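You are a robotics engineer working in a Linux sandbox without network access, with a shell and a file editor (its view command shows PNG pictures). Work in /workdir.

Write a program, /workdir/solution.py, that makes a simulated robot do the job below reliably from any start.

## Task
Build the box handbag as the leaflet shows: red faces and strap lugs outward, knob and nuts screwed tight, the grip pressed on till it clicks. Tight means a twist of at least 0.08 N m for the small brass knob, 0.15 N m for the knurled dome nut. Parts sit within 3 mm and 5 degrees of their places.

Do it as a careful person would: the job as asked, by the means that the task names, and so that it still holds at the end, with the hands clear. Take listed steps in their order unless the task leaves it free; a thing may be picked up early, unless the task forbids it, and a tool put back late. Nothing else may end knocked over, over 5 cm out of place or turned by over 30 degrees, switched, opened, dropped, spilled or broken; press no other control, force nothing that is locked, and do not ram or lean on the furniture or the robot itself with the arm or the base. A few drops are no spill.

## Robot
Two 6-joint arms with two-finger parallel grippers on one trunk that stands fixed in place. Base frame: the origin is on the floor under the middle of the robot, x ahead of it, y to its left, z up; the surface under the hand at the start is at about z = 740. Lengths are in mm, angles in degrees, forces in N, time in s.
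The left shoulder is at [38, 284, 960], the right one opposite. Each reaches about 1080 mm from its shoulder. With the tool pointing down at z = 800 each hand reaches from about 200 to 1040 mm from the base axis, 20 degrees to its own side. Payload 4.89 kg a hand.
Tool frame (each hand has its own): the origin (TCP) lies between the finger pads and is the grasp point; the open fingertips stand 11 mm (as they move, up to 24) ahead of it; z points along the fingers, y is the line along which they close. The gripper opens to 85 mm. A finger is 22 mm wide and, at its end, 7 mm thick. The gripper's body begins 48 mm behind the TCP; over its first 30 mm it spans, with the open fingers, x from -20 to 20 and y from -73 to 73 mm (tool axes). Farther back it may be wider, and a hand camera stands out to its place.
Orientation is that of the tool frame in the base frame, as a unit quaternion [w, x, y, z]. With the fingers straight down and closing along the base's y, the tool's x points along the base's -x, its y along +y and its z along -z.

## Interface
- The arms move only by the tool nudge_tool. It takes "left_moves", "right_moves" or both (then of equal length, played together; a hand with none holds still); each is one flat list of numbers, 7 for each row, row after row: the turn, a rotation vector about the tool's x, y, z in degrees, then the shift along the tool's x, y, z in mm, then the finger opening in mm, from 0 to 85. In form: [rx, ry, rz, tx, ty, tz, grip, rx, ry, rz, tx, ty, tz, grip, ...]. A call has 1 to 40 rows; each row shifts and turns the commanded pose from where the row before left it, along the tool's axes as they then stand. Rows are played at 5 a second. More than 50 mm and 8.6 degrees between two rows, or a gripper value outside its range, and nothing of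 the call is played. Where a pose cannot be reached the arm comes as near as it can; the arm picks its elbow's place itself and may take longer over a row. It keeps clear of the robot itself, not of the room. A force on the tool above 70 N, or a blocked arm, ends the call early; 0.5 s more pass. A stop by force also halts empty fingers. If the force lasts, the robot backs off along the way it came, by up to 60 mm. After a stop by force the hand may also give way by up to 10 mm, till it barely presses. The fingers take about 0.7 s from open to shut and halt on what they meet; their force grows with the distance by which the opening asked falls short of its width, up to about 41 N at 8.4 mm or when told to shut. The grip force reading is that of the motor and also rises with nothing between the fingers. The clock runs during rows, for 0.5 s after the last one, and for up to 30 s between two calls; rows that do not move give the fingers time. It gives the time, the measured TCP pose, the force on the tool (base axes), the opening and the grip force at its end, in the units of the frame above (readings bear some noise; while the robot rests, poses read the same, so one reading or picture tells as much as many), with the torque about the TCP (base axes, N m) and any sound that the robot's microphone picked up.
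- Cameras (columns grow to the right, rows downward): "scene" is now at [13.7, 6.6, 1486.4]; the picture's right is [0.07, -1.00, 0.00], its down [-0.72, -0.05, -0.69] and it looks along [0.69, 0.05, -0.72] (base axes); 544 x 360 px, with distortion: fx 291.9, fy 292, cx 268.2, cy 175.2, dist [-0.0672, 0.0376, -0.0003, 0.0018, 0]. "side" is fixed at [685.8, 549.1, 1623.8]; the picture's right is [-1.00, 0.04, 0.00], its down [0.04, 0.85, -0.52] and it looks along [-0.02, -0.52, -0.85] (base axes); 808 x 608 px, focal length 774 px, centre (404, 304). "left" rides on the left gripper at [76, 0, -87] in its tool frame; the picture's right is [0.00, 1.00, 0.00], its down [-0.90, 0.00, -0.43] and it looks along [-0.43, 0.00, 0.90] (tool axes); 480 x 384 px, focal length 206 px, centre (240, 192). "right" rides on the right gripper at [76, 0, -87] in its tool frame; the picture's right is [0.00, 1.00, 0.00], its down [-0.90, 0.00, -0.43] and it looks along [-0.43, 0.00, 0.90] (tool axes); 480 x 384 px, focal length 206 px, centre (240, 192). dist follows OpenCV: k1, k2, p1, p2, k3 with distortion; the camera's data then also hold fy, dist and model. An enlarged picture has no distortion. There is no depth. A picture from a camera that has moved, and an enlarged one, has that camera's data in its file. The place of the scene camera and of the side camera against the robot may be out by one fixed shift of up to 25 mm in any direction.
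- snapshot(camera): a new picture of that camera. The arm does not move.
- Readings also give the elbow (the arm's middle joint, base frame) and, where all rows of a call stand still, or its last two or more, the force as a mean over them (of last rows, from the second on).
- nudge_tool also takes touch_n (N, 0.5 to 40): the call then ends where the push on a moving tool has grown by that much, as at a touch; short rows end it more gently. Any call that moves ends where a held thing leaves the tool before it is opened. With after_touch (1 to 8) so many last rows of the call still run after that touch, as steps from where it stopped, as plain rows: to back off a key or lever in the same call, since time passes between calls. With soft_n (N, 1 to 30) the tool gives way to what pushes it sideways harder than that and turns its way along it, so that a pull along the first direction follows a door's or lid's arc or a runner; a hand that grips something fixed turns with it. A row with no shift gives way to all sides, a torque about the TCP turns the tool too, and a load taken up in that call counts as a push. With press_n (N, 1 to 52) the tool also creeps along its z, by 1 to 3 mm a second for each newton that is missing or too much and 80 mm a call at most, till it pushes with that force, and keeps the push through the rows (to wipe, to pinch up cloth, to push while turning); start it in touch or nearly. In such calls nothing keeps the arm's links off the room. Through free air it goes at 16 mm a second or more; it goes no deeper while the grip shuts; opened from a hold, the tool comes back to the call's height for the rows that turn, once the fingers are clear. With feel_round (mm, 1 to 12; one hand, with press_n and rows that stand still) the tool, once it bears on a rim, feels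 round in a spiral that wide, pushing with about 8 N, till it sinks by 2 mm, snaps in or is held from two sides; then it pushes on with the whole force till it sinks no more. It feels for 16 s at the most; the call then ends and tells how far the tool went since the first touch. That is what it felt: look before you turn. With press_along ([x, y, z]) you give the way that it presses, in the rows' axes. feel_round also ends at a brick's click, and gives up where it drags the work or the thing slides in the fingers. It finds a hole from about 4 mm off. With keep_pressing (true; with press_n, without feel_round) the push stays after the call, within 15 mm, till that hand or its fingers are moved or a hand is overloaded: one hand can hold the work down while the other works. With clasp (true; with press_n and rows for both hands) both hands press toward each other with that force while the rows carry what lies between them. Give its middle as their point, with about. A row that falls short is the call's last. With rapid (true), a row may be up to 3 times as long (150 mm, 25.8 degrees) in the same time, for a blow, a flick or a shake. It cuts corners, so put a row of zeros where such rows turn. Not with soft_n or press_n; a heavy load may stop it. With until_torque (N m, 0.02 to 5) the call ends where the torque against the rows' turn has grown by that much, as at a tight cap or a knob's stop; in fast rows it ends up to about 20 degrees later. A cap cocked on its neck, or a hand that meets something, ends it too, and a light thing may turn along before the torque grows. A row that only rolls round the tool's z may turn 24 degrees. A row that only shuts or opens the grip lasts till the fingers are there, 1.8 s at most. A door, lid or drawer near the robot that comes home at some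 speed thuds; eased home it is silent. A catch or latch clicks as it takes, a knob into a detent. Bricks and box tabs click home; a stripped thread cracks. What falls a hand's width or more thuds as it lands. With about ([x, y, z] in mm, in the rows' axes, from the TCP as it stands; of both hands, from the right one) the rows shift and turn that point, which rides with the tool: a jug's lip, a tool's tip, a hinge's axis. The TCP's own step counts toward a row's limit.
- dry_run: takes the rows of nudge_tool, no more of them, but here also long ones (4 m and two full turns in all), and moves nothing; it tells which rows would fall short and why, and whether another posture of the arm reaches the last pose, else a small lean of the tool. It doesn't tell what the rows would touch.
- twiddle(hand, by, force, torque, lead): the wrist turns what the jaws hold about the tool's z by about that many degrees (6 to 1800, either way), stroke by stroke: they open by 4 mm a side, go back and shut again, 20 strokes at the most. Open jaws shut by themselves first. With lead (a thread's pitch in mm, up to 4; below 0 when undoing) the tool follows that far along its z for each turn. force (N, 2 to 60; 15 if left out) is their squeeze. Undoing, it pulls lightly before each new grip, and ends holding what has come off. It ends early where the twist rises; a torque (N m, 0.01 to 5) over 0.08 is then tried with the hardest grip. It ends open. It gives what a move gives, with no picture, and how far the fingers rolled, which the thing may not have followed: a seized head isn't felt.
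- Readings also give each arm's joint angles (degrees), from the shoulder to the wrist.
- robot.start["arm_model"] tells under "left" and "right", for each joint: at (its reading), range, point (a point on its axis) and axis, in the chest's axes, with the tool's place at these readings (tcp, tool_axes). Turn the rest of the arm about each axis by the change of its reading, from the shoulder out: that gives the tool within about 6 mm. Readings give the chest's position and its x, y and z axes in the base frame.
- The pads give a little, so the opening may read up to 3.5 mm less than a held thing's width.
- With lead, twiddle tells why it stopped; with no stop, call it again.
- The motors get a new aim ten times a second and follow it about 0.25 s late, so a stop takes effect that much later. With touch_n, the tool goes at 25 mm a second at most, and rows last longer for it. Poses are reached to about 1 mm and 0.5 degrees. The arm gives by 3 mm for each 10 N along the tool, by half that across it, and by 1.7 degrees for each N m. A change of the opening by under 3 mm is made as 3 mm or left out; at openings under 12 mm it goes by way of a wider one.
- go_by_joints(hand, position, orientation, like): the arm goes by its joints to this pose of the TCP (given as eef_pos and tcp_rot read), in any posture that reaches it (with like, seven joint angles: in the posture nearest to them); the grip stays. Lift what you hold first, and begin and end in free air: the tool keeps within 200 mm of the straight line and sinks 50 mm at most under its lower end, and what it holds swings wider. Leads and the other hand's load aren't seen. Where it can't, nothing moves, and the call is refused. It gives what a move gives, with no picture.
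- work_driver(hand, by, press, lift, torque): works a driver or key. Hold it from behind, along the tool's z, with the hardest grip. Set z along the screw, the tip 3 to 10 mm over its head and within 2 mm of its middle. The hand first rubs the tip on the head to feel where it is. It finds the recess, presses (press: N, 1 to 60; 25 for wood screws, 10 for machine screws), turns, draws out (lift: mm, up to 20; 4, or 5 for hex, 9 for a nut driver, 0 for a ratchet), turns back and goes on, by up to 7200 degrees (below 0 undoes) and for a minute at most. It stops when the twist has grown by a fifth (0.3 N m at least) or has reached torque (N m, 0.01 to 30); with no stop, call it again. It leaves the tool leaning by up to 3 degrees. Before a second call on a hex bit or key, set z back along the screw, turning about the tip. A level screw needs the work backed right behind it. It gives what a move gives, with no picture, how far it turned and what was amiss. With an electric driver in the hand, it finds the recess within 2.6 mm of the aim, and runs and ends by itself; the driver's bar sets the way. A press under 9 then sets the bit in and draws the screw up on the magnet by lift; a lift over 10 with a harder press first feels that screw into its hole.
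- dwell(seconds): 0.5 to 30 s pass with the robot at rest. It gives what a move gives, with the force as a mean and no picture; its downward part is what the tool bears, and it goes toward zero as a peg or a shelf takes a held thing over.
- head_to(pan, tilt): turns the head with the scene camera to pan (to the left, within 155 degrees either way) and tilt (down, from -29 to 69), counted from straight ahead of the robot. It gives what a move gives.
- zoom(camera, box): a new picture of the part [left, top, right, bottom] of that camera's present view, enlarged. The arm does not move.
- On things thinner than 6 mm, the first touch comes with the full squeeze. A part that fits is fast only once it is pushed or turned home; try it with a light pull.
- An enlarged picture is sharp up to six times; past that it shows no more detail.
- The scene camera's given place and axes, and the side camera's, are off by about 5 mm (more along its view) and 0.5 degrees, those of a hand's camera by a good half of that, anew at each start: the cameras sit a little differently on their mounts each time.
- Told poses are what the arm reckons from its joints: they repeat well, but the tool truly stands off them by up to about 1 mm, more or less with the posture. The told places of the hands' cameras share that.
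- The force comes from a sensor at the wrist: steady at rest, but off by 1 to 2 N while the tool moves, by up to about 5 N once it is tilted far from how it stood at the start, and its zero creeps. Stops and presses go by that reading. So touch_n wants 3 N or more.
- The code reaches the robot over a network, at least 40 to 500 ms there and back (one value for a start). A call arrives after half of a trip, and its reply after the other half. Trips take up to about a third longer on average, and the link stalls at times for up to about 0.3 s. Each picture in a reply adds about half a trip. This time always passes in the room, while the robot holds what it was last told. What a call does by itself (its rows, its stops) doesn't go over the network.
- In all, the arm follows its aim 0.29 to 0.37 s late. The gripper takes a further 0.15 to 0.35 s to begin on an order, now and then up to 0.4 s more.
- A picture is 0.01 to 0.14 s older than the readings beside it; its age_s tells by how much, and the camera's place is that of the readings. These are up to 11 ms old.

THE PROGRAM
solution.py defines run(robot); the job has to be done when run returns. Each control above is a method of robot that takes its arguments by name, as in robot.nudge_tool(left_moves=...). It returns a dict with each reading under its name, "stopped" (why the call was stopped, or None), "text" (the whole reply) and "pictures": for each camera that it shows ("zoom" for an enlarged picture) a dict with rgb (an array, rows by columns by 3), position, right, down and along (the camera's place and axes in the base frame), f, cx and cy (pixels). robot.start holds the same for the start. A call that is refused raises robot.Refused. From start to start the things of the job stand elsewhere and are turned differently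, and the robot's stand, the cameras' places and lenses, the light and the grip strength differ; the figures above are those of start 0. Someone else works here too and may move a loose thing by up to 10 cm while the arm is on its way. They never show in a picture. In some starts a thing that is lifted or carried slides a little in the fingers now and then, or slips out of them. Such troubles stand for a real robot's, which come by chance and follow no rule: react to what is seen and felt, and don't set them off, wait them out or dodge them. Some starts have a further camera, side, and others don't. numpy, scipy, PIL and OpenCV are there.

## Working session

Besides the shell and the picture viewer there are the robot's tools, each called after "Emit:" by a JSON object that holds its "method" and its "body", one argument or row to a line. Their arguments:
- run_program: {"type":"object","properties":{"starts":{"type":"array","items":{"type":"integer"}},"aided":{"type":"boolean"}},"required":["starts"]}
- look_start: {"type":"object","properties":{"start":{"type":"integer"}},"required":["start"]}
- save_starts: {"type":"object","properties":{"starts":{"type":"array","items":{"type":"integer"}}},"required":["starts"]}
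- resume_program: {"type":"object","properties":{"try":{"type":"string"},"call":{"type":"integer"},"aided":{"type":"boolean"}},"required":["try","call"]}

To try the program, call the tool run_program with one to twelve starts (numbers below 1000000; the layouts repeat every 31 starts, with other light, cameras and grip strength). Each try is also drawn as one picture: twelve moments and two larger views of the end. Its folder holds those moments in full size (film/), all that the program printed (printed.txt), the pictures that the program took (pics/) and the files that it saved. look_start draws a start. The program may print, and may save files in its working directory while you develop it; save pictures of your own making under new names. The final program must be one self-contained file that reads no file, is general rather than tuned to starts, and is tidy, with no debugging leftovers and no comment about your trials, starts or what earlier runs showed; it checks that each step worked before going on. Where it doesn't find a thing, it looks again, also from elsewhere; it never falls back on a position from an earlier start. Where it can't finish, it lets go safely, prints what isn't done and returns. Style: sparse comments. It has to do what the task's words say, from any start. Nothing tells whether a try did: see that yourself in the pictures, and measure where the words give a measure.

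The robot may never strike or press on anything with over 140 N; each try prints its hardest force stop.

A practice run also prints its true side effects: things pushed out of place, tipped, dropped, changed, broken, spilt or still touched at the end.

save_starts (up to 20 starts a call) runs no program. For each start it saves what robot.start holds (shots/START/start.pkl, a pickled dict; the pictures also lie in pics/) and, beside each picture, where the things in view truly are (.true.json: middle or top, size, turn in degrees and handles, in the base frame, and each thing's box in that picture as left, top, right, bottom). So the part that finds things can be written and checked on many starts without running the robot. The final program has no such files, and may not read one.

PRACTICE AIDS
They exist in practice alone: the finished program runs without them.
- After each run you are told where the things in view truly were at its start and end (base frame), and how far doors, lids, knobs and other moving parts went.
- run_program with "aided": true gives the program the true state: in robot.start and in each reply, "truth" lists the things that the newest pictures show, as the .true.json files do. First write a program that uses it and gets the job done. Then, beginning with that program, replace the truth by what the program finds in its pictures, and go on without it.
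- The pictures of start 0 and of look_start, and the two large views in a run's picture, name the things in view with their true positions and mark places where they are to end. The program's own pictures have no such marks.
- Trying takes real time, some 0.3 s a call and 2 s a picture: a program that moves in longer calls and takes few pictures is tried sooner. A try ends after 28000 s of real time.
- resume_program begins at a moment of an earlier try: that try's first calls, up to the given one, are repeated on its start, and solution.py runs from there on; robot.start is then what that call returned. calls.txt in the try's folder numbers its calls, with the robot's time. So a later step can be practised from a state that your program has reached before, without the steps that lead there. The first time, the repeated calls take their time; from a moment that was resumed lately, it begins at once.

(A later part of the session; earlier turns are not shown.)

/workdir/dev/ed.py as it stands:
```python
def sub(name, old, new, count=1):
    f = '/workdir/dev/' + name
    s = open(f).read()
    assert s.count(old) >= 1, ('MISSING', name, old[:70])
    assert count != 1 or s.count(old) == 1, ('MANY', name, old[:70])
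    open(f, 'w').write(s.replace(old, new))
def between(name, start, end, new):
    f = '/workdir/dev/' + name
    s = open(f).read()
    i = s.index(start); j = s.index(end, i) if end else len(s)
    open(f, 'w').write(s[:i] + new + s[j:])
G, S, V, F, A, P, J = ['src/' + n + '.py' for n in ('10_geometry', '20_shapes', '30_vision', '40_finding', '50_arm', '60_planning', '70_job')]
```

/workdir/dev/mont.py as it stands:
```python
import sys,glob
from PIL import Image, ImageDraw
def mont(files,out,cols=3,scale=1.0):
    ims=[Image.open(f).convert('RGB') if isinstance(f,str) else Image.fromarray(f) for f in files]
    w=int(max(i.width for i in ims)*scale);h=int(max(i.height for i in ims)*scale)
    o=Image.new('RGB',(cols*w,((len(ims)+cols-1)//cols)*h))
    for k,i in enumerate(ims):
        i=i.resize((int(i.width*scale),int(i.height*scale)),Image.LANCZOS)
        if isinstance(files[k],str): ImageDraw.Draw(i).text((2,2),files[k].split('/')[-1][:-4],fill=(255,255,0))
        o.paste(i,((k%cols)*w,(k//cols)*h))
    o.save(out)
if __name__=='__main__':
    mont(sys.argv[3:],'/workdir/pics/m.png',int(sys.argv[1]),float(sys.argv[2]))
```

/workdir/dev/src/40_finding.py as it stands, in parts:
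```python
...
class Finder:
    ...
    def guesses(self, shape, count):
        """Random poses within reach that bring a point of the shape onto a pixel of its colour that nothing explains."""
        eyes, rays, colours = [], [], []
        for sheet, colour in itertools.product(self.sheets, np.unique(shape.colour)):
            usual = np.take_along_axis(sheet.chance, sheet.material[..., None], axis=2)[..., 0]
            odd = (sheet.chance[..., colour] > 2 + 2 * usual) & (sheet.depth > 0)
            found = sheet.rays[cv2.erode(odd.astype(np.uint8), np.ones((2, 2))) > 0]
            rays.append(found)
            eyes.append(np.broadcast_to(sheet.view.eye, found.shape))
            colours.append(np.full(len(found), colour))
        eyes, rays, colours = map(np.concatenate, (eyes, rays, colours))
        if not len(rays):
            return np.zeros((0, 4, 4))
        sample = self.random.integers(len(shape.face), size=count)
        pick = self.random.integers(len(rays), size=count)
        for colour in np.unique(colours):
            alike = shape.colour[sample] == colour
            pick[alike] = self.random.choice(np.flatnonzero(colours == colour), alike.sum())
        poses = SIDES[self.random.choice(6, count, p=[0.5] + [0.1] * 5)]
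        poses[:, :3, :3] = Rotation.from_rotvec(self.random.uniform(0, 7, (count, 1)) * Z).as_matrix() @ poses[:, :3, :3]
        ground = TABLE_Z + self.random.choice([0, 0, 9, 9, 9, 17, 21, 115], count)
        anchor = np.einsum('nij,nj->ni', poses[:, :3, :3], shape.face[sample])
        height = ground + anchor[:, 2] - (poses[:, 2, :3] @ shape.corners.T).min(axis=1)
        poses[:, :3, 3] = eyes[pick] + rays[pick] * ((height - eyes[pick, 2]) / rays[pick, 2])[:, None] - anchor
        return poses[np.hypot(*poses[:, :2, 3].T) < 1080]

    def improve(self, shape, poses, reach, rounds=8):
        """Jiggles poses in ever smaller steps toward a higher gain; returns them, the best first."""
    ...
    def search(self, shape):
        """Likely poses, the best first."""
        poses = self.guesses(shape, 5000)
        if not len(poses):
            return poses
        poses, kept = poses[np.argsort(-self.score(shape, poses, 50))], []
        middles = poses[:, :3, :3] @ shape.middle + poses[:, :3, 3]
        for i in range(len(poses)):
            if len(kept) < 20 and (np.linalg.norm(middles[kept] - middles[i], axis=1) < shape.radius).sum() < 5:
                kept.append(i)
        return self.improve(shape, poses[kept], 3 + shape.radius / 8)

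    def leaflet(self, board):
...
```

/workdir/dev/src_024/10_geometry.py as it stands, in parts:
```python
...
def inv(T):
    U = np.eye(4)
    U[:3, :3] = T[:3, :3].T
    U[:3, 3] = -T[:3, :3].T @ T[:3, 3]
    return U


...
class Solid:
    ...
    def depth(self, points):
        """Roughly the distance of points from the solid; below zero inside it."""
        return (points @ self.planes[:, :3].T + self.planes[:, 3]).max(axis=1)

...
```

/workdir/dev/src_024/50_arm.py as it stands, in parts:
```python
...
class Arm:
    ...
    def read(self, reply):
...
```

```bash
cd /workdir; export OMP_NUM_THREADS=1 OPENBLAS_NUM_THREADS=1; python3 - <<'E'
exec(open('dev/ed.py').read())
sub(F,'''        return poses[np.hypot(*poses[:, :2, 3].T) < 1080]
''','''        return poses[(np.hypot(*poses[:, :2, 3].T) < 1080) & ~self.buried(shape, poses)]

    def buried(self, shape, poses):
        """Which poses lie for a good part inside the board or its fittings."""
        board = next(body for body in self.known if body.kind == 'board')
        points = np.einsum('nij,kj->nki', inv(board.pose) @ poses, np.c_[shape.face[:24], np.ones(24)])[..., :3]
        depths = reduce(np.minimum, (solid.depth(points.reshape(-1, 3)) for solid in board.shape.solids))
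        return (depths < -1.5).reshape(-1, 24).mean(axis=1) > 0.3
''')
sub(F,'''        return self.improve(shape, poses[kept], 3 + shape.radius / 8)
''','''        poses = self.improve(shape, poses[kept], 3 + shape.radius / 8)
        return poses[np.argsort(self.buried(shape, poses), kind='stable')]
''')
E
cat dev/off.py | head -30; time python3 dev/det.py 024_start3:0 024_start3:3 024_start3:4 024_start3:5
```

```text
import sys,glob,pickle,json,os
sys.path.insert(0,'/workdir/dev')
from mont import mont
for f in sorted(glob.glob('/workdir/dev/src/*.py')):
    exec(compile(open(f).read(),f,'exec'))
def draw(view,bodies,scale=1.0,others=()):
    im=cv2.resize(view.rgb,None,fx=scale,fy=scale,interpolation=cv2.INTER_CUBIC)
    for b in bodies:
        i=view.edges(b,list(bodies)+list(others))
        if len(i)==0: continue
        p=(view.project(apply(b.pose,b.shape.edge[i]))[0]+.5)*scale-.5
        for u in p: cv2.circle(im,(int(round(u[0])),int(round(u[1]))),1 if scale>=1.5 else 0,(0,255,0),-1)
    return im
def tool(p):
    T=frame(p['tcp'][0]);T[:3,:3]=p['tcp'][1];return T
def unpack(d,fix=np.eye(4)):
    P=d['told'];v=View(dict(rgb=d['rgb'],position=P[:3,3],right=P[:3,0],down=P[:3,1],along=P[:3,2],f=d['f'],cx=d['centre'][0]+.5,cy=d['centre'][1]+.5),d['camera'],d.get('fix',fix),[gripper(*h) for h in d['hands']])
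    return v
np.set_printoptions(suppress=True,precision=2,linewidth=170)
def six(T): return np.r_[T[:3, 3], turn_of(T)]
def unb(b): return gripper(b[1],b[2]) if b[0]=='gripper' else Body(b[0],b[1].copy())
def loadv(run,d):
    P=d['told'];fs=sorted(glob.glob(f'{run}/pics/*_zoom.png'),key=lambda f:int(f.split('/')[-1].split('_')[0]))[d['n']-1:]
    rgb=cv2.imread(fs[0])[...,::-1].copy()
    v=View(dict(rgb=rgb,position=P[:3,3],right=P[:3,0],down=P[:3,1],along=P[:3,2],f=d['f'],cx=d['centre'][0]+.5,cy=d['centre'][1]+.5),d['camera'],d['fix'],[unb(h) for h in d['hands']])
    v.n=d['n'];return v
def rundir(r): return r if '/' in r else glob.glob(f'/workdir/runs/{r}*')[0]
def fits(r): return pickle.load(open(rundir(r)+'/fits.pkl','rb'))
def replay(r,i):
    f=fits(r)[i]
024_start3 74s 315 MB missing [] collar[497, 71, 749]t90
024_start3 6s 315 MB missing [] collar[498, 71, 749]t90
024_start3 9s 423 MB missing [] collar[497, 71, 749]t90
024_start3 6s 423 MB missing [] collar[497, 71, 749]t90
real	1m36.243s
user	1m35.426s
sys	0m2.610s
```

```bash
cd /workdir; sed -n 285,392p dev/src/70_job.py
```

```text
        return frame(np.mean(ends, axis=0), (0, 0, np.degrees(np.arctan2(along[1], along[0])))) @ frame(turn=turn_of(seat.pose))

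    def shift_of(self, guides, views, turn=0, others=()):
        """How the bag has moved within the play of its jig, as these parts of it appear; not at all if they hardly show."""
        best, others = (0.4, np.eye(4)), [b for b in (*self.bag, *others) if b not in guides]
        for shift, search in [((0, 0), 3), ((0, 0), 0)] + [(shift, 0) for shift in circle(1.5, n=6)]:
            marks = [b.at(frame((*shift, 0)) @ b.pose) for b in guides]
            agree = fit(marks, views, others, search, (1.2, 0.7, 0.4, 0.3), (2, 2, 0, 0, 0, turn))
            motion = marks[0].pose @ inv(guides[0].pose)
            agree -= 0.006 * sum(gap(motion @ self.base.pose, body.pose)[0] ** 2 for body in (self.base, self.board))
            best = max(best, (agree, motion), key=lambda option: option[0])
        return best[1]

    def sight(self, arm, seat):
        """By how much the bag appears shifted to this arm, in its present posture."""
        pose, eye, length = self.place_of(seat), (arm.pose @ arm.mount)[:3, 3], arm.load.shape.size[0]
        reach = 0 if length < 60 else ROD_X if seat.guide == 'tips' else length / 2
        spot = min(apply(pose, [(x, 0, seat.entry) for x in (-reach, reach)]), key=lambda p: np.linalg.norm(p - eye))
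        view = arm.look(spot + box((-15, 15), (-15, 15), (-25, 0)), 12)
        view.hands.append(arm.load)
        guides = [b for b in self.bag if b.kind == seat.guide] or [Body('tips', self.base.pose), self.base]
        return self.shift_of(guides, [view])

    def aim_at(self, arm, seat):
        """Brings the load beside its seat and looks at both; returns where the seat appears to this arm."""
        part = arm.load
        aside = (-45, 0, 0) if part.shape.size[0] < 60 and seat.kind != 'grip' else (0, 45, 0)
        over = raised(self.place_of(seat), seat.entry + 22) @ inv(arm.hold)
        self.carry(arm, next((T for T in (over @ frame(aside), over @ frame((0, -45, 0)))
                              if room(arm, T, arm.opening, self.things(part), load=[part.at(T @ arm.hold)]) > 11), over))
        shift = self.sight(arm, seat)
        marks = [b.at(shift @ b.pose) for b in [Body('tips', self.base.pose), *self.bag]]
        self.measure_hold(arm, self.from_afar(np.vstack([part.corners, self.base.corners]), 10, marks))
        return shift @ self.place_of(seat)

    def lower(self, arm, pose, seat):
        """Lowers the load toward a pose till something bears it; returns how high it then stands over that pose.

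        A panel goes into its slots one corner first. Long parts are lowered more gently, as they turn in the fingers."""
        tool = pose @ inv(arm.hold)
        step, force = (1.1, 3.5) if arm.load.shape.size[0] > 100 else (1.8, 6)
        if seat.kind in PANELS and arm.pose[2, 3] - tool[2, 3] > seat.entry:
            tilted = [raised(pose, seat.entry + h) @ frame((82 + x, 0, 0), (0, pitch, 0)) @ frame((-82, 0, 0)) @ inv(arm.hold)
                      for x, h, pitch in ((-1.4, 3, 3), (-1.4, -4.5, 3), (0.8, -4.5, 3), (0.8, -5, 0))]
            arm.move(tilted[0], step=5)
            if not arm.move(*tilted[1:], step=step, turn=0.4, rest=0, touch_n=force):
                return seat.entry
        gentle = seat.entry - 15 * (seat.kind not in PANELS)
        for floor, step, force in ((seat.entry + 3, 5, 6), (gentle, step, force), (6, 5, 7), (-3, 2, 6)):
            goal = raised(tool, max(floor, -3))
            if goal[2, 3] < arm.pose[2, 3] - 1 and not arm.move(goal, step=step, rest=0, touch_n=force):
                break
        return arm.pose[2, 3] - tool[2, 3]

    def set_in(self, arm, seat):
        """Lowers the load into its seat, lifting it and trying a little aside where it catches."""
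        home = {'end': 3.5, 'top': 3.4, 'knob': 5.6, 'nut': 7.6, 'grip': 5}.get(seat.kind, 7)
        steps, clues = np.arange(-20, 21) * 0.15, []
        offsets = np.array(list(itertools.product([0] if seat.kind == 'grip' else steps, steps))) @ self.base.pose[:2, :2].T
        for _ in range(5):
            pose, offset = self.aim_at(arm, seat), next_offset(offsets, clues)
            arm.go(frame((*offset, seat.entry + 14)) @ pose @ inv(arm.hold), step=15)
            for _ in range(3 if arm.load.shape.size[0] > 100 else 6):
                left = self.lower(arm, frame((*offset, 0)) @ pose, seat)
                sunk = self.twist(arm, -56, 3) if seat.kind in SCREWED else 0
                if left - sunk < home or sunk > 0.4 and left < seat.entry + 1.5:
                    return
                depth, tried = seat.entry - left, offset if seat.kind in PANELS else (arm.load.pose - pose)[:2, 3]
                swung = seat.kind == 'rim' and depth > 15
                entered = depth > 4 and not swung
                clues += [(tried, 1.3, True, 0.2), (tried, 0.5, False, 0.07)] if entered else [(tried, 1.3, False, 0.07)]
                if swung:
                    break
                offset, clear = next_offset(offsets, clues), left + (max(depth, 0) + 4 if depth < 15 else 3)
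                arm.move(raised(arm.pose, clear - left), frame((*offset, clear)) @ pose @ inv(arm.hold), step=3)
            arm.go(raised(arm.pose, max(seat.entry + 24 - (arm.load.pose - pose)[2, 3], 5)), step=8)
            clues = [(*clue[:3], 0.4) for clue in clues]
        raise Trouble(f'the {seat.kind} did not go in')

    def twist(self, arm, turn, force):
        """Turns the load about its own axis while pressing it down; returns how far it sank."""
        axis, start = frame(arm.hold[:3, 3]), arm.pose[2, 3]
        arm.play([axis @ frame(turn=(0, 0, 8 * np.sign(turn))) @ inv(axis)] * (abs(turn) // 8), press_n=force)
        return start - arm.pose[2, 3]

    def back_off(self, arm):
        """Turns the load back on its thread by two short strokes."""
        part, tool = arm.load, arm.pose
        self.twist(arm, -56, 3)
        self.let_go(arm)
        arm.roll_to(tool)
        arm.load = part
        arm.fingers(arm.grasp.width - 10)
        self.twist(arm, -56, 3)

    def screw(self, arm, seat):
        """Starts the load on its thread, then turns it till the twist says twice that it is tight.

        A nut is turned in short strokes, which keep the knuckles off the handle."""
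        torque, pitch, stroke = (0.12, 0.8, 360) if seat.kind == 'knob' else (0.22, 1.0, 110)
        arm.load, width, stops = None, arm.grasp.width, 0
        self.twist(arm, 112, 4)
        upright = self.place_of(seat) @ arm.grasp.pose
        upright[:3, 3] = (*(arm.pose @ arm.hold)[:2, 3], self.place_of(seat)[2, 3] + 3.5 + fingertip(width))
        self.let_go(arm)
        for _ in range(4400 // stroke):
            arm.roll_to(upright @ frame(turn=(0, 0, -55)))
            arm.read(self.robot.twiddle(hand=arm.name, by=stroke, force=15, torque=torque, lead=pitch))
```

```bash
cd /workdir; cat dev/src/30_vision.py dev/src/50_arm.py
```

```text
# ---------------------------------------------------------------- pictures

class View:
    """An enlarged picture. `fix` is the correction of its camera's told pose; `hands` are the grippers in it."""

    def __init__(self, picture, camera, fix=np.eye(4), hands=()):
        self.camera, self.fix, self.hands = camera, fix, list(hands)
        self.told = camera_pose(picture)
        self.f, self.centre = picture['f'], np.array([picture['cx'], picture['cy']]) - 0.5
        self.rgb = picture['rgb']
        self.size = np.array(self.rgb.shape[1::-1])
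        self.tone = cv2.GaussianBlur(np.sqrt(self.rgb.astype(np.float32) + 4) * 16, (0, 0), 0.8)
        self.classes = None

    @property
    def pose(self):
        return self.told @ self.fix

    @property
    def eye(self):
        return self.pose[:3, 3]

    def project(self, points):
        """Pixels and pixels per mm."""
        local = apply(inv(self.pose), points)
        scale = self.f / np.maximum(local[..., 2], 1e-3)
        return local[..., :2] * scale[..., None] + self.centre, scale

    def inside(self, pixels, margin=0):
        return ((pixels >= margin) & (pixels <= self.size - 1 - margin)).all(axis=-1)

    def ground(self, pixels, z):
        rays = np.c_[(np.atleast_2d(pixels) - self.centre) / self.f, np.ones(np.size(pixels) // 2)] @ self.pose[:3, :3].T
        return self.eye + rays * ((z - self.eye[2]) / rays[:, 2:])

    def unhidden(self, body, points, others):
        """Which points on a body's surface show in the picture."""
        free, ray = self.inside(self.project(points)[0], 3), body.middle - self.eye
        others = [body] + [b for b in others if b is not body] + self.hands * (body.kind != 'pads')
        middles = np.array([b.middle for b in others]) - self.eye
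        aside = np.linalg.norm(middles - np.clip(middles @ ray / (ray @ ray), 0, 1)[:, None] * ray, axis=1)
        for other, distance in zip(others, aside):
            if distance < body.shape.radius + other.shape.radius and free.any():
                free[free] = ~other.hides(self.eye, points[free], 0.6 if other in self.hands else -0.15)
        return free

    def edges(self, body, others):
        """Indices of the body's edge samples that show."""
        shape = body.shape
        sight = unit(apply(inv(body.pose), self.eye) - shape.edge)
        a, b = (sight * shape.left).sum(axis=1), (sight * shape.right).sum(axis=1)
        shown = ((a > 0) != (b > 0)) | (shape.sharp & (np.minimum(a, b) > 0.1))
        index = np.flatnonzero(shown & (np.abs((sight * shape.tangent).sum(axis=1)) < 0.97))
        return index[self.unhidden(body, apply(body.pose, shape.edge[index]), others)]

    def trace(self, body, index):
        points = apply(body.pose, body.shape.edge[index])
        pixels, scale = self.project(points)
        along = unit(self.project(points + 0.1 * body.shape.tangent[index] @ body.pose[:3, :3].T)[0] - pixels)
        return points, pixels, scale, along, along[:, ::-1] * [1, -1]

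    def slide(self, body, index, reach):
        """Like match, but all the edge samples shift together to where the most edges lie."""
        points, pixels, scale, _, across = self.trace(body, index)
        stride = max(1.0, reach * scale.mean() / 12)
        smooth = cv2.GaussianBlur(self.tone, (0, 0), 0.5 * stride)
        slopes = [cv2.Sobel(smooth, cv2.CV_32F, *d, scale=stride / 4) for d in ((1, 0), (0, 1))]
        steps = np.arange(-12, 13) * reach * scale.mean() / 12
        shifts = np.array(list(itertools.product(steps, steps)))
        some = slice(None, None, 1 + len(index) // 300)
        places = (pixels[some, None] + shifts).astype(np.float32)
        slope = sum(cv2.remap(s, places, None, cv2.INTER_LINEAR) * across[some, k, None, None] for k, s in enumerate(slopes))
        slope = (slope ** 2).sum(axis=2)
        score = body.shape.length[index][some] @ (slope / (slope + 20.0 ** 2))
        best = shifts[(score * (1 - 0.1 * (shifts ** 2).sum(axis=1) / steps[0] ** 2)).argmax()]
        return points, across, across @ best / scale, np.ones(len(index)), np.full(len(index), 2.0)

    def match(self, body, index, reach):
        """For edge samples: their direction across in the picture, and how far (mm) the likeliest edge lies that way."""
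        points, pixels, scale, along, across = self.trace(body, index)
        span = max(reach * scale.mean(), 1.2)
        stride = max(1.0, span / 8)
        steps = np.arange(-np.ceil(2 * span / stride) - 2, np.ceil(2 * span / stride) + 3) * stride
        line = pixels[:, None] + steps[:, None] * across[:, None]
        profile = sum(cv2.remap(self.tone, (line + k * along[:, None]).astype(np.float32), None, cv2.INTER_LINEAR,
                                borderMode=cv2.BORDER_REPLICATE) for k in (-2, 0, 2)) / 3
        slope = np.linalg.norm(profile[:, 2:] - profile[:, :-2], axis=2)
        before, peak, after = slope[:, :-2], slope[:, 1:-1], slope[:, 2:]
        where = steps[2:-2] + stride * 0.5 * (after - before) / np.maximum(2 * peak - before - after, 1e-3)
        strength = np.where((peak >= before) & (peak > after), peak ** 2 / (peak ** 2 + 12.0 ** 2), 0)
        best = (strength * peak ** 0.3 * np.exp(-0.5 * (where / span) ** 2)).argmax(axis=1)
        rows = np.arange(len(index))
        strength = strength[rows, best]
        return points, across, np.where(strength > 0, where[rows, best], 0) / scale, strength, span / scale


def camera_pose(picture):
    T = frame(picture['position'])
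    T[:3, :3] = Rotation.from_matrix(np.array([picture['right'], picture['down'], picture['along']]).T).as_matrix()
    return T


def twist_rows(push, points, T):
    """How shifts (mm) and turns (degrees) of frame T, in its own axes, move points along the directions `push`."""
    return np.c_[push @ T[:3, :3], np.radians(np.cross(points - T[:3, 3], push)) @ T[:3, :3]]


FREE = (30, 30, 30, 20, 20, 20)


def fit(bodies, views, others=(), search=0, reaches=(3, 2, 1.2, 0.7, 0.4), spread=FREE, axes=None, cameras=None, pads=False):
    """Moves bodies as one till their edges lie on those in the views; returns the share of edges that agree.

    It first searches `search` mm round, then matches edges within `reaches`.
    `spread` is how far they may be off (mm, degrees) in the frame `axes`, else in the base's axes about their middle.
    `cameras` names the cameras whose mounts are fitted too, each with its spread; with `pads`, also to the open fingers."""
    cameras = cameras or {}
    scene = list(others) + [b for b in bodies if b not in others]
    prior = 1 / (np.concatenate([spread, *cameras.values()]) + 1e-4) ** 2
    moved = np.zeros(len(prior))
    agree = total = 0.0
    stages = [(View.slide, search), (View.slide, search / 2)] * bool(search) + [(View.match, r) for r in reaches]
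    looked = np.inf
    for measure, reach in stages:
        if np.abs(moved - looked).max() > 0.7:
            pairs = [(body, view) for view in views for body in bodies + [Body('pads', view.hands[0].pose) for _ in range(pads)]]
            shown, looked = [(body, view, view.edges(body, scene)) for body, view in pairs], moved.copy()
        for _ in range(2 if measure is View.match else 1):
            H, g = np.diag(prior), -prior * moved
            agree = total = 0.0
            pivot = frame(bodies[0].middle) if axes is None else axes
            for body, view, index in shown:
                if len(index) < 8:
                    continue
                points, across, off, strength, span = measure(view, body, index, reach)
                local = apply(inv(view.pose), points)
                push = np.c_[across, -(across * local[:, :2]).sum(axis=1) / local[:, 2]] @ view.pose[:3, :3].T
                J = np.hstack([twist_rows(push, points, pivot) * (body in bodies)]
                              + [twist_rows(push, points, view.pose) * -float(name == view.camera) for name in cameras])
                length = body.shape.length[index]
                weight = 0.25 * length * strength / (span ** 2 * 0.35 + off ** 2)
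                H, g = H + J.T @ (J * weight[:, None]), g + J.T @ (weight * off)
                agree += (length * np.minimum(1, 2 * strength) * np.exp(-0.5 * (off / span) ** 2)).sum()
                total += length.sum()
            step = np.linalg.solve(H, g)
            moved += step
            motion, *mounts = [frame(s[:3], s[3:]) for s in step.reshape(-1, 6)]
            for body in bodies:
                body.pose = rigid(pivot @ motion @ inv(pivot) @ body.pose)
            for name, mount in zip(cameras, mounts):
                for view in views:
                    if view.camera == name:
                        view.fix = view.fix @ mount
    return agree / (total + 10)


# ---------------------------------------------------------------- the arms

DOWN = frame(turn=(0, 180, 0))


class Trouble(Exception):
    """A step did not go as it should."""


class Rethink(Exception):
    """A close look showed that a part lies otherwise than the plan assumed."""


def pointing(at, yaw=0.0, lean=(0, 0, 0)):
    """Tool pose with the fingers down, turned about the vertical and then leaned about its own axes."""
    return frame(at, (0, 0, yaw)) @ DOWN @ frame(turn=lean)


def aim(picture, points, margin):
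    """Zoom box of a camera round the points, as far as they are in its view."""
    local = apply(inv(picture['pose']), points)
    local = local[local[:, 2] > 20]
    size = np.array(picture['size'], float)
    if not len(local):
        return [0, 0, int(size[0]), int(size[1])]
    pixels, pad = local[:, :2] / local[:, 2:] * picture['f'] + picture['centre'], margin * picture['f'] / local[:, 2:]
    low, high = np.clip((pixels - pad).min(axis=0), 0, size), np.clip((pixels + pad).max(axis=0), 0, size)
    half = size / 2 * np.clip(((high - low) / size).max(), 1 / 6, 1)
    middle = np.clip((low + high) / 2, half, size - half)
    return [int(round(v)) for v in (*(middle - half), *(middle + half))]


def lens(picture):
    return {'pose': camera_pose(picture), 'f': picture['f'], 'centre': (picture['cx'], picture['cy']),
            'size': picture['rgb'].shape[1::-1]}


class Arm:
    def __init__(self, robot, name):
        self.robot, self.name = robot, name
        self.side = 1 if name == 'left' else -1
        start, model = robot.start, robot.start['arm_model'][name]
        chest = frame(start['chest position'])
        chest[:3, :3] = np.array(start['chest axes']).T
        self.moving = [i for i, (low, high) in enumerate(model['range']) if high > low]
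        self.zero, self.range = np.array(model['at'])[self.moving], np.array(model['range'])[self.moving]
        self.pivots = apply(chest, model['point'])[self.moving]
        self.axes = unit(np.array(model['axis'])[self.moving] @ chest[:3, :3].T)
        tool = frame(model['tcp'])
        tool[:3, :3] = np.array(model['tool_axes']).T
        self.tool_at_zero = rigid(chest @ tool)
        self.load = self.hold = self.grasp = None
        self.read(start)
        self.pose[:3, :3] = self.tool_at_zero[:3, :3]
        self.lens = lens(start['pictures'][name])
        self.mount, self.fix = inv(self.pose) @ self.lens['pose'], np.eye(4)
        self.asked, self.aim = 85.0, self.pose

    def read(self, reply):
        w, x, y, z = reply[self.name + '_tcp_rot']
        self.pose = frame(reply[self.name + '_eef_pos'], Rotation.from_quat([x, y, z, w]).as_rotvec(degrees=True))
        self.joints = np.array(reply[self.name + '_joint angles'])[self.moving]
        self.opening = reply[self.name + '_width']
        self.force = np.array(reply[self.name + '_wrist_force'])
        self.torque = np.array(reply[self.name + '_wrist_torque'])
        self.stopped, self.said = reply['stopped'], reply['text']
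        if self.load:
            self.load.pose = self.pose @ self.hold

    def forward(self, joints):
        """Tool pose, and a point on and the direction of each joint's axis."""
        turns = Rotation.from_rotvec(self.axes * (joints - self.zero)[:, None], degrees=True).as_matrix()
        T, pivots, axes = np.eye(4), [], []
        for pivot, axis, turn in zip(self.pivots, self.axes, turns):
            pivots.append(T[:3, :3] @ pivot + T[:3, 3])
            axes.append(T[:3, :3] @ axis)
            step = np.eye(4)
            step[:3, :3], step[:3, 3] = turn, pivot - turn @ pivot
            T = T @ step
        return T @ self.tool_at_zero, np.array(pivots), np.array(axes)

    def solve(self, goal, seed=None):
        """Joint angles for a pose in the arm's usual posture, or None where it is not well within reach."""
        joints = np.array(self.zero if seed is None else seed, float)
        for _ in range(40):
            T, pivots, axes = self.forward(joints)
            roll = turn_of(inv(T) @ goal)[2]
            if abs(roll) > 20:
                joints[5] += roll * np.sign(axes[5] @ T[:3, 2])
                continue
            error = np.r_[goal[:3, 3] - T[:3, 3], 300 * np.radians(turn_of(goal @ inv(T)))]
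            if np.abs(error).max() < 0.3:
                joints[5] = (joints[5] + 180) % 360 - 180
                room = np.minimum(joints - self.range[:, 0], self.range[:, 1] - joints)
                return joints if (room > (3, 3, 10, 3, 3, 3)).all() and 20 < joints[4] < 160 else None
            J = np.r_[np.cross(axes, T[:3, 3] - pivots).T, 300 * axes.T]
            step = np.degrees(np.linalg.solve(J.T @ J + 30 * np.eye(6), J.T @ error))
            joints += step / max(1, np.abs(step).max() / 20)
            joints[2] = max(joints[2], 4)
        return None

    def links(self, joints):
        """Points along the middle of the forearm and wrist."""
        pivots = self.forward(joints)[1]
        return np.vstack([np.linspace(a, b, n) for a, b, n in zip(pivots[2:], pivots[3:], (8, 3, 3))])

    def roll_between(self, start, goal):
        """The roll from one pose to another, the way round that the last joint allows."""
        ends = [self.solve(T, self.joints) for T in (start, goal)] if gap(start, goal)[1] > 8 else [None]
        if any(end is None for end in ends):
            return 0.0
        return (ends[1][5] - ends[0][5]) * np.sign(self.axes[5] @ self.tool_at_zero[:3, 2])

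    def between(self, start, goal, step, turn):
        """Poses along the straight way."""
        roll = self.roll_between(start, goal)
        swing, shift = turn_of(inv(start) @ goal @ frame(turn=(0, 0, -roll))), goal[:3, 3] - start[:3, 3]
        count = int(np.ceil(max(np.linalg.norm(shift) / step, np.linalg.norm(swing + roll * Z) / turn, 1)))
        return [frame(t * shift) @ start @ frame(turn=t * swing) @ frame(turn=t * roll * Z)
                for t in np.arange(1, count + 1) / count]

    def play(self, steps, **options):
        """Plays steps given in the tool's frame; True unless something stopped them.

        `aim` follows the commanded pose, which the arm meets only to some tenths of a millimetre."""
        for k in range(0, len(steps), 40):
            rows = [float(v) for step in steps[k:k + 40] for v in (*turn_of(step), *step[:3, 3], self.asked)]
            self.read(self.robot.nudge_tool(**{self.name + '_moves': rows}, **options))
            self.aim = reduce(np.matmul, steps[k:k + 40], self.aim)
            distance, turn = gap(self.aim, self.pose)
            self.aim = self.pose if self.stopped or distance > 1.5 or turn > 0.6 else rigid(0.6 * self.aim + 0.4 * self.pose)
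            if self.load and self.opening < self.grasp.width - 3.4:
                part, self.load.lost, self.load = self.load, True, None
                raise Trouble(f'the {part.kind} slipped out of the fingers')
            if self.stopped:
                return False
        return True

    def move(self, *goals, step=40.0, turn=7.5, rest=2, **options):
        poses = [self.aim]
        for goal in goals:
            poses += self.between(poses[-1], goal, step, turn)
        return self.play([inv(a) @ b for a, b in zip(poses, poses[1:])] + [np.eye(4)] * rest, **options)

    def go(self, *goals, step=40.0):
        """Moves through free air and makes sure that it arrived."""
        for _ in range(3):
            if not self.move(*goals, step=step):
                raise Trouble(f'the {self.name} hand was stopped on its way')
            distance, turn = gap(self.pose, goals[-1])
            if distance < 2 and turn < 0.8:
                return
            goals = goals[-1:]
        raise Trouble(f'the {self.name} hand did not get where it should')

    def roll_to(self, goal):
        """Goes to a pose that differs from the present one by little but a roll."""
        roll = self.roll_between(self.aim, goal)
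        count = max(1, int(np.ceil(abs(roll) / 20)))
        self.play([frame(turn=(0, 0, roll / count))] * count)
        self.move(goal, step=3)

    def fingers(self, opening):
        self.asked = float(np.clip(opening, 0, 85))
        self.play([np.eye(4)] * 3)

    def hand(self):
        return gripper(self.pose, self.opening)

    def bulk(self):
        return [self.hand()] + [Body('link', frame(point)) for point in self.links(self.joints)[::2]]

    def zoom(self, window):
        picture = self.robot.zoom(camera=self.name, box=window)['pictures']['zoom']
        self.pose = rigid(camera_pose(picture) @ inv(self.mount))
        return View(picture, self.name, self.fix, [self.hand()])

    def look(self, points, margin=10.0):
        return self.zoom(aim({**self.lens, 'pose': self.pose @ self.mount @ self.fix}, points, margin))

    def sweep(self):
        """All that the camera sees beside the gripper, in four enlarged pictures."""
        width, height = self.lens['size']
        return [self.zoom([x, y, x + width // 2, y + height // 2]) for y in (0, height // 3) for x in (0, width // 2)]


class Head:
    def __init__(self, robot):
        self.robot, self.lens, self.fix = robot, lens(robot.start['pictures']['scene']), np.eye(4)

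    def turn(self, pan, tilt):
        self.robot.head_to(pan=pan, tilt=tilt)
        self.lens = lens(self.robot.snapshot(camera='scene')['pictures']['scene'])

    def zoom(self, window, hands=()):
        return View(self.robot.zoom(camera='scene', box=window)['pictures']['zoom'], 'scene', self.fix, hands)

    def look(self, points, margin=10.0, hands=()):
        return self.zoom(aim({**self.lens, 'pose': self.lens['pose'] @ self.fix}, points, margin), hands)
```

```bash
cd /workdir; cat dev/src/60_planning.py
```

```text
# ---------------------------------------------------------------- planning

def spots(xs, y, z):
    return [(x, y, z) for x in xs]


def all_round(width, *heights):
    return [(frame(turn=(0, 0, a))[:3, 0], width, [(0, 0, z) for z in heights], (3.5, -1)) for a in range(0, 180, 15)]


def panel_pinches(height, z, depth):
    return [(Y, 4, spots((0, 20, -20), 0, z), (depth,)), (Z, height, spots((40, -40, 60, -60, 15, -15), 0, height / 2), (0.8,))]


# Where the fingers can close on a part: along which line, its width there, spots for the pads (best first),
# and how far the fingertips may reach past such a spot.
PINCHES = {
    'end': [(X, 20, [(0, 0, 66), (0, 10, 66), (0, -10, 66), (0, 0, 16)], (10, 4)),
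            (Y, 58, [(0, 0, 66), (0, 0, 41), (0, 0, 16)], (7, 1))],
    'divider': panel_pinches(68, 56, 10),
    'badge': panel_pinches(76, 70, 7),
    'pocket': panel_pinches(76, 70, 7),
    'rim': [(Y, 58, spots((0, 20, -20, 45, -45, 70, -70), 0, 4), (6, 2.5, -1)),
            (Z, 8, spots((40, -40), 22, 4) + spots((40, -40), -22, 4), (6,))],
    'top': [(Y, 46, spots((0, 20, -20, 45, -45), 0, 8), (5, 1.5, -1)), (Z, 11, spots((40, -40), 0, 5.5), (0,))],
    'lug': [(Y, 22, spots((3, 12), 0, 2), (3.5, 0.8, -2)), (X, 38.7, [(10.65, 0, 2)], (3.5, 0.8, -2))],
    'handle': [(Y, 7.8, spots((0, 12, -12, 22, -22), 0, 56.3), (12,)), (Z, 7.8, spots((22, -22), 0, 56.3), (6, 2.7))],
    'grip': [(Y, 18, spots((0, 12, -12), 0, 8), (6, 0)), (X, 56, [(0, 0, 8)], (6, 0, -2))],
    'collar': all_round(17.5, 5.1, 2.5),
    'knob': all_round(17.6, 6, 3.5),
    'nut': all_round(20.6, 5.5, 3),
}


class Grasp:
    """A tool pose in a part's frame. An upright one comes straight from the part's top, near its middle."""

    def __init__(self, closing, width, spot, toward, depth, cost):
        self.width, self.cost, self.toward = width, cost, toward
        self.upright = toward[2] < -0.999 and abs(spot[0]) <= 20
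        self.pose = self.approach = np.eye(4)
        self.pose[:3] = np.array([np.cross(closing, toward), closing, toward, spot + (depth - fingertip(width)) * toward]).T

    def askew(self, turn):
        """The same grasp with the hand coming turned; the part falls in line as the fingers shut."""
        other, pads = copy.copy(self), frame((0, 0, fingertip(self.width) - 5))
        other.approach = self.pose @ pads @ frame(turn=turn) @ inv(pads)
        other.upright, other.cost = False, self.cost + np.linalg.norm(turn) / 2
        return other

    def fits(self, shape, opening):
        """Whether the hand gets round the part, and then the pads meet it and the rest does not."""
        hands = (gripper(self.pose, max(self.width - 4, 0)), gripper(self.pose, self.width + 4), gripper(self.approach, opening))
        shut, ajar, coming = [clearance([hand], [Body('', np.eye(4), shape)]) for hand in hands]
        return shut < -1.2 and ajar > 0 and coming > 1.5 * (self.approach is not self.pose)

    def lowest(self, pose):
        """Height of the lowest corner of the fingertips, with the hand at a pose."""
        half = self.width / 2
        return apply(pose, box((-11, 11), (-half - 7.5, half + 7.5), (fingertip(self.width),)))[:, 2].min()

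    def upside(self, kind):
        """The side that comes to lie upward when the part is put down with the hand as upright as can be."""
        return resting_side(kind, -self.toward * (1, 1, 1.01 if self.toward[2] < 0 else 0.99))


def resting_side(kind, up):
    """The nearest to a direction in a part that can point upward with the part at rest."""
    axis = np.abs(up).argmax()
    return unit(up * (1, 1, 0)) if kind in ROUND and abs(up[2]) < np.hypot(*up[:2]) else np.eye(3)[axis] * np.sign(up[axis])


@lru_cache(None)
def grasps_of(kind):
    found = []
    for k, (closing, width, places, depths) in enumerate(PINCHES[kind]):
        first = Y if abs(closing[2]) > 0.5 else Z
        for turn in range(0, 360, 15):
            toward = frame(turn=closing * turn)[:3, :3] @ first
            found += [Grasp(sign * closing, width, np.array(spot), toward, depth, 2 * i + 3 * j + 6 * k * (kind not in ROUND))
                      for i, spot in enumerate(places) for j, depth in enumerate(depths) for sign in (1, -1)]
    return found


def odd_grasps(kind, count=6000):
    """Random grasps for a part that lies awkwardly: the usual ones and any between opposite faces, taken askew."""
    shape, random = shape_of(kind), np.random.default_rng()
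    apart = shape.face[:, None] - shape.face
    width = (apart * shape.normal[:, None]).sum(axis=2)
    opposite = (shape.normal @ shape.normal.T < -0.98) & (width > 3) & (width < 77) & ((apart ** 2).sum(axis=2) < width ** 2 + 9)
    found = list(random.choice(grasps_of(kind), count))
    for i, j in random.choice(np.argwhere(opposite), count):
        spot, toward = (shape.face[i] + shape.face[j]) / 2, unit(np.cross(shape.normal[i], random.normal(size=3)))
        depth, lever = random.uniform(2.5, 9), np.linalg.norm(spot - shape.middle)
        found.append(Grasp(shape.normal[i], width[i, j], spot, toward, depth, 9 - depth + lever / 6))
    return [grasp.askew(random.uniform(-1, 1, 3) * (24, 7, 12) * random.random() ** 0.5) for grasp in found]


def backed(pose, distance):
    return pose @ frame((0, 0, -distance))


def room(arm, pose, opening, obstacles, seed=None, load=()):
    """How much room the arm and its load have at a pose; far below zero where it cannot get there."""
    joints = arm.solve(pose, seed)
    if joints is None:
        return -99.0
    least = clearance([gripper(pose, opening), *load], obstacles)
    links = arm.links(joints)
    return min([least] + [body.distance(links, 100) - 54 for body in obstacles])


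def finger_room(pose, width, obstacles):
    """Room for the fingers to come round something and shut, and the opening that gives it."""
    ground = [b for b in obstacles if b.kind in ('table', 'board')]
    others = [b for b in obstacles if b not in ground]
    best, shut = (-99.0, width), min(5 * clearance([gripper(pose, width)], ground), clearance([gripper(pose, width)], others))
    for opening in np.minimum(width + np.array((16, 9, 6)), 85) if shut > 1 else ():
        least = min(shut, 5 * clearance([gripper(pose, opening)], ground),
                    clearance([gripper(backed(pose, d), opening) for d in (0, 25, 60)], others))
        if least > best[0] + 1:
            best = least, opening
        if least > 4.5:
            break
    return best


def reaches(arm, tool, obstacles):
    """Whether the arm gets to a tool pose, and back and up from it, with its links clear."""
    postures = (arm.solve(pose) for pose in (tool, backed(tool, 65), raised(tool, 40)))
    return all(j is not None and all(b.distance(arm.links(j), 100) > 60 for b in obstacles) for j in postures)


def route(arm, goal, obstacles):
    """Waypoints to a goal, raised as little as gives room all the way."""
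    opening, heights = max(arm.opening, arm.asked), (40, 80, 130, 190, 260)

    def room_at(T):
        return room(arm, T, opening, obstacles, arm.joints, [arm.load.at(T @ arm.hold)] if arm.load else [])

    def free(a, b, need):
        return all(room_at(T) > need for T in arm.between(a, b, 25, 15))

    def lifts(T):
        need, found = min(room_at(T) - 1, 10), []
        for foot in [T] + [backed(T, d) for d in (40, 80) if T[2, 2] > -0.98 and free(T, backed(T, d), need)]:
            chain = [T, foot] if foot is not T else [T]
            found.append(chain)
            for height in heights:
                if not free(chain[-1], raised(foot, height), need):
                    break
                chain = chain + [raised(foot, height)]
                found.append(chain[:2 if foot is not T else 1] + chain[-1:])
        return [chain for chain in found if room_at(chain[-1]) > 10]

    if free(arm.pose, goal, 10):
        return [goal]
    pairs = sorted(itertools.product(lifts(arm.pose), lifts(goal)), key=lambda p: p[0][-1][2, 3] + p[1][-1][2, 3])
    for inward in (0, 120):
        for out, back in pairs:
            between = arm.between(out[-1], back[-1], 25, 15)
            way = [out[-1]] + [frame((-inward, 0, 0)) @ between[len(between) // 2]] * bool(inward) + [back[-1]]
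            if all(free(a, b, 10) for a, b in zip(way, way[1:])):
                return out[1:-1] + way + back[-2::-1]
    raise Trouble(f'no free way for the {arm.name} hand')


class Seat:
    """A part's place in the bag's frame.

    `entry` is the height over it at which the part may first touch; `guide` is the kind of part that it fits to."""

    def __init__(self, kind, at, yaw, entry, guide='tips'):
        self.kind, self.entry, self.guide = kind, entry, guide
        turns = range(0, 360, 15) if kind in ROUND else (0, 180) if kind in REVERSIBLE else (0,)
        self.poses = [frame(at, (0, 0, yaw + turn)) for turn in turns]
        self.pose, self.body, self.fast, self.tries = self.poses[0], None, kind not in FASTENED, 0


def leaflet_steps():
    def pair(kind, z):
        return [Seat(kind, (ROD_X, 0, z), 0, ROD_TOP - z), Seat(kind, (-ROD_X, 0, z), 180, ROD_TOP - z)]

    return [*pair('end', 16), Seat('divider', (0, 0, 21), 0, 77, 'end'),
            Seat('badge', (0, 21, 21), 0, 77, 'end'), Seat('pocket', (0, -21, 21), 180, 77, 'end'),
            Seat('rim', (0, 0, 98), 0, ROD_TOP - 98), Seat('top', (0, 0, 101), 0, 5, 'rim'),
            Seat('knob', (0, 0, 112), 0, 7, 'top'), *pair('lug', 106), *pair('collar', 110),
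            Seat('handle', (0, 0, 120), 0, ROD_TOP - 120), *pair('nut', 124), Seat('grip', (0, 0, 169), 0, 11, 'handle')]


class Bench:
    """What stands where, and what the arms can do among it."""

    def __init__(self, arms):
        self.arms, self.seats, self.loose = arms, leaflet_steps(), []
        self.walls = self.table = self.board = self.base = self.leaflet = None
        self.failed = []

    def set_board(self, pose):
        self.walls, self.table, self.board, self.base = [Body(kind, pose) for kind in ('walls', 'table', 'board', 'base')]

    @property
    def bag(self):
        return [self.base] + [seat.body for seat in self.seats if seat.body]

    @property
    def next_seat(self):
        return next((seat for seat in self.seats if not seat.body), None)

    def things(self, *but):
        return [b for b in [self.walls, self.table, self.board, self.leaflet, *self.bag, *self.loose] if b and b not in but]

    def missing(self):
        """The kinds of the parts whose places are not known, the largest first."""
        kinds = [seat.kind for seat in self.seats if not seat.body]
        for part in self.loose:
            kinds.remove(part.kind)
        return sorted(kinds, key=lambda kind: -shape_of(kind).radius)

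    def other(self, arm):
        return self.arms[arm is self.arms[0]]

    def takes(self, part, wanted, things, grasps=None):
        """Ways (arm, grasp, opening) to take a part by a wanted grasp: the best first, the tight ones last."""
        ways, tight = [], []
        for grasp in filter(wanted, grasps or grasps_of(part.kind)):
            tool = part.pose @ grasp.approach
            if tool[2, 2] < (-0.5 if grasps else -0.64) and grasp.lowest(tool) > TABLE_Z + 0.9:
                ways.append((grasp.cost + angle(tool[:3, 2], -Z) / 10 + 20 * abs(tool[2, 1]), grasp, tool))
        for _, grasp, tool in sorted(ways, key=lambda way: way[0]):
            space, opening = finger_room(tool, grasp.width, things)
            if space > 1 and grasp.fits(part.shape, opening):
                for arm in sorted(self.arms, key=lambda arm: -arm.side * part.middle[1]):
                    failures = sum(by is arm and np.less(gap(T, tool), (25, 20)).all() for by, T in self.failed)
                    if failures < 2 and reaches(arm, tool, things):
                        if space > 4.5:
                            yield arm, grasp, opening
                        else:
                            tight.append((-space, arm, grasp, opening))
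        yield from (way[1:] for way in sorted(tight, key=lambda way: round(way[0])))

    def seat_for(self, arm, grasp, part, seat):
        """The way round in which the arm can best bring a part to its seat by this grasp, if it can."""
        best, bag = (np.inf, None), self.bag
        around = self.things(part, *bag)
        for pose in seat.poses if grasp.upright else ():
            tool = self.base.pose @ pose @ grasp.pose
            across = np.degrees(np.arctan2(*(pose @ grasp.pose)[:2, 1])) % 180
            if seat.kind in ('collar', 'nut') and min(across, 180 - across) > 1:
                continue
            joints = [arm.solve(T) for T in (tool, raised(tool, seat.entry + 25))]
            if any(j is None for j in joints) or abs(joints[0][5]) >= best[0] or seat.kind in SCREWED and abs(joints[0][5]) > 110:
                continue
            if (clearance([gripper(tool, grasp.width + 6)], bag) > 0.5
                    and min(room(arm, raised(tool, h), grasp.width + 8, around) for h in (0, 40)) > 5):
                best = abs(joints[0][5]), pose
        return best[1]

    def free_places(self, part, up, arm):
        """Poses on the board or beside it, with that side of the part up and room round it; the handiest first."""
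        if part.kind in PANELS and up[2] > 0.5:
            places = [self.board.pose @ frame((RACK_X, y, 0), (0, 0, yaw)) for y in RACK_YS for yaw in (0, 180)]
            yield from (T for T in places if clearance([part.at(T)], [b for b in self.loose if b is not part]) > 12)
            return
        lying = tipped(np.eye(4), up, Z, (0, 0, 0)) @ frame(-part.shape.middle)
        lying = raised(lying, -apply(lying, part.shape.corners)[:, 2].min())
        around = [Body('fittings', self.board.pose), self.leaflet] + [b for b in self.loose if b is not part]
        grid = [self.board.pose @ frame((x, y, -BOARD_THICKNESS * (abs(x) > 380)))
                for x in range(-510, 511, 30) for y in range(-80, 171, 30)]
        grid.sort(key=lambda T: np.linalg.norm(T[:3, 3] - part.middle) + 0.5 * abs(T[1, 3] - 100 * arm.side) + 2 * max(T[0, 3], 650))
        for margin, place in itertools.product((29, 12), grid):
            for yaw in range(0, 360, 45):
                body = part.at(place @ frame(turn=(0, 0, yaw)) @ lying)
                x, y, z = apply(inv(self.board.pose), body.corners).T
                level = (np.abs(x) < 360 if z.min() > -1 else np.abs(x) > 400).all() and (np.abs(y - 45) < 140).all()
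                if level and clearance([body], around) > margin and clearance([body], self.bag, 80) > 45 + margin:
                    yield body.pose

    def place_for(self, arm, grasp, part, up, good=lambda: True, tries=12):
        """Where the arm can put the part down with that side up, and `good` holds once it lies there."""
        things, origin = self.things(part), part.pose
        for pose in itertools.islice(self.free_places(part, up, arm), 240):
            drop = max(0, part.at(pose).corners[:, 2].min() + 1.3 - grasp.lowest(pose @ grasp.pose))
            if drop > (12 if grasp.approach is not grasp.pose else 8 if part.kind in ROUND else 4.5) or not tries:
                break
            tool = raised(pose, drop) @ grasp.pose
            if finger_room(tool, grasp.width, things)[0] > 4.5 and reaches(arm, tool, things):
                part.pose, tries = pose, tries - 1
                fine, part.pose = good(), origin
                if fine:
                    return pose
        return None

    def way_in(self, part, seat, things):
        """A way (arm, grasp, opening, seat pose) to take a part and set it straight in."""
        for arm, grasp, opening in itertools.islice(self.takes(part, lambda grasp: grasp.upright, things), 40):
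            if (pose := self.seat_for(arm, grasp, part, seat)) is not None:
                return arm, grasp, opening, pose
        return None

    def way_on(self, part, seat):
        """A way (arm, grasp, opening) to take a part that stands on its seat, with the fingers closing across the bag."""
        part.pose = squared(part)
        seat.pose = min(seat.poses, key=lambda pose: gap(self.base.pose @ pose, part.pose)[1])
        across = unit(self.base.pose[:3, 1] @ part.pose[:3, :3] * (1, 1, 0)) if part.kind in ROUND else Y
        for arm, grasp, opening in self.takes(part, lambda g: g.upright and abs(g.pose[:3, 1] @ across) > 0.99, self.things(part)):
            if abs(arm.solve(part.pose @ grasp.pose)[5]) < 110:
                return arm, grasp, opening
        raise Trouble(f'found no way to take the {seat.kind} on its seat')

    def pushes(self, part):
        """Ways (arm, tool pose, shift) to push a part with the shut fingers to where it can be taken."""
        things, random = self.things(part), np.random.default_rng()
        points, normals = apply(part.pose, part.shape.face), part.shape.normal @ part.pose[:3, :3].T
        least = min(clearance([part], things), 0) - 1.5
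        for length, heading in itertools.product((45, 90, 135), random.permutation(24) * 15):
            ahead = frame(turn=(0, 0, heading))[:3, :3] @ self.board.pose[:3, 0]
            moved = [part.at(frame(d * ahead) @ part.pose) for d in range(15, length + 1, 15)]
            rear = points[normals @ ahead < -0.5]
            if len(rear) and clearance(moved, things) > least and moved[-1].middle[0] < 850 and any(self.takes(moved[-1], None, things)):
                for point, lean in zip(random.choice(rear, 150), np.linspace(0, 40, 150)):
                    tool = pointing(point - 18 * ahead - 3 * Z, random.uniform(0, 360), (*random.uniform(-lean, lean, 2), 0))
                    tool = backed(tool, fingertip(0))
                    if (clearance([gripper(backed(tool, d), 0) for d in (0, 25, 60)], things + [part]) > 1.5
                            and clearance([gripper(frame(d * ahead) @ tool, 0) for d in range(0, length + 11, 15)], things) > 1.5):
                        yield from ((arm, tool, (length + 10) * ahead) for arm in self.arms
                                    if all(reaches(arm, frame(d * ahead) @ tool, things) for d in (0, length + 10)))

    def meeting(self, giver, given, taken, part):
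        """A pose of the part in the air at which the other arm can take it over."""
        taker, things = self.other(giver), self.things(part)
        down, across = unit(given.toward + taken.toward), unit(given.toward - taken.toward)
        turn = np.eye(4)
        turn[:3, :3] = np.array([-Z, -giver.side * Y, np.cross(Z, giver.side * Y)]).T @ [down, across, np.cross(down, across)]
        for z, yaw in itertools.product((130, 210), (0, 25, -25, 50, -50)):
            at = apply(self.board.pose, (0, 130, z))
            pose = frame(at, (0, 0, yaw)) @ turn @ frame(-part.shape.middle)
            first, second = pose @ given.pose, pose @ taken.pose
            if min(room(giver, T, 85, things, load=[part.at(pose)]) for T in (first, backed(first, 60))) > 15:
                links = [Body('link', frame(point)) for point in giver.links(giver.solve(first))]
                if min(room(taker, T, taken.width + 16, things + links) for T in (second, backed(second, 65))) > 15:
                    return pose
        return None
```

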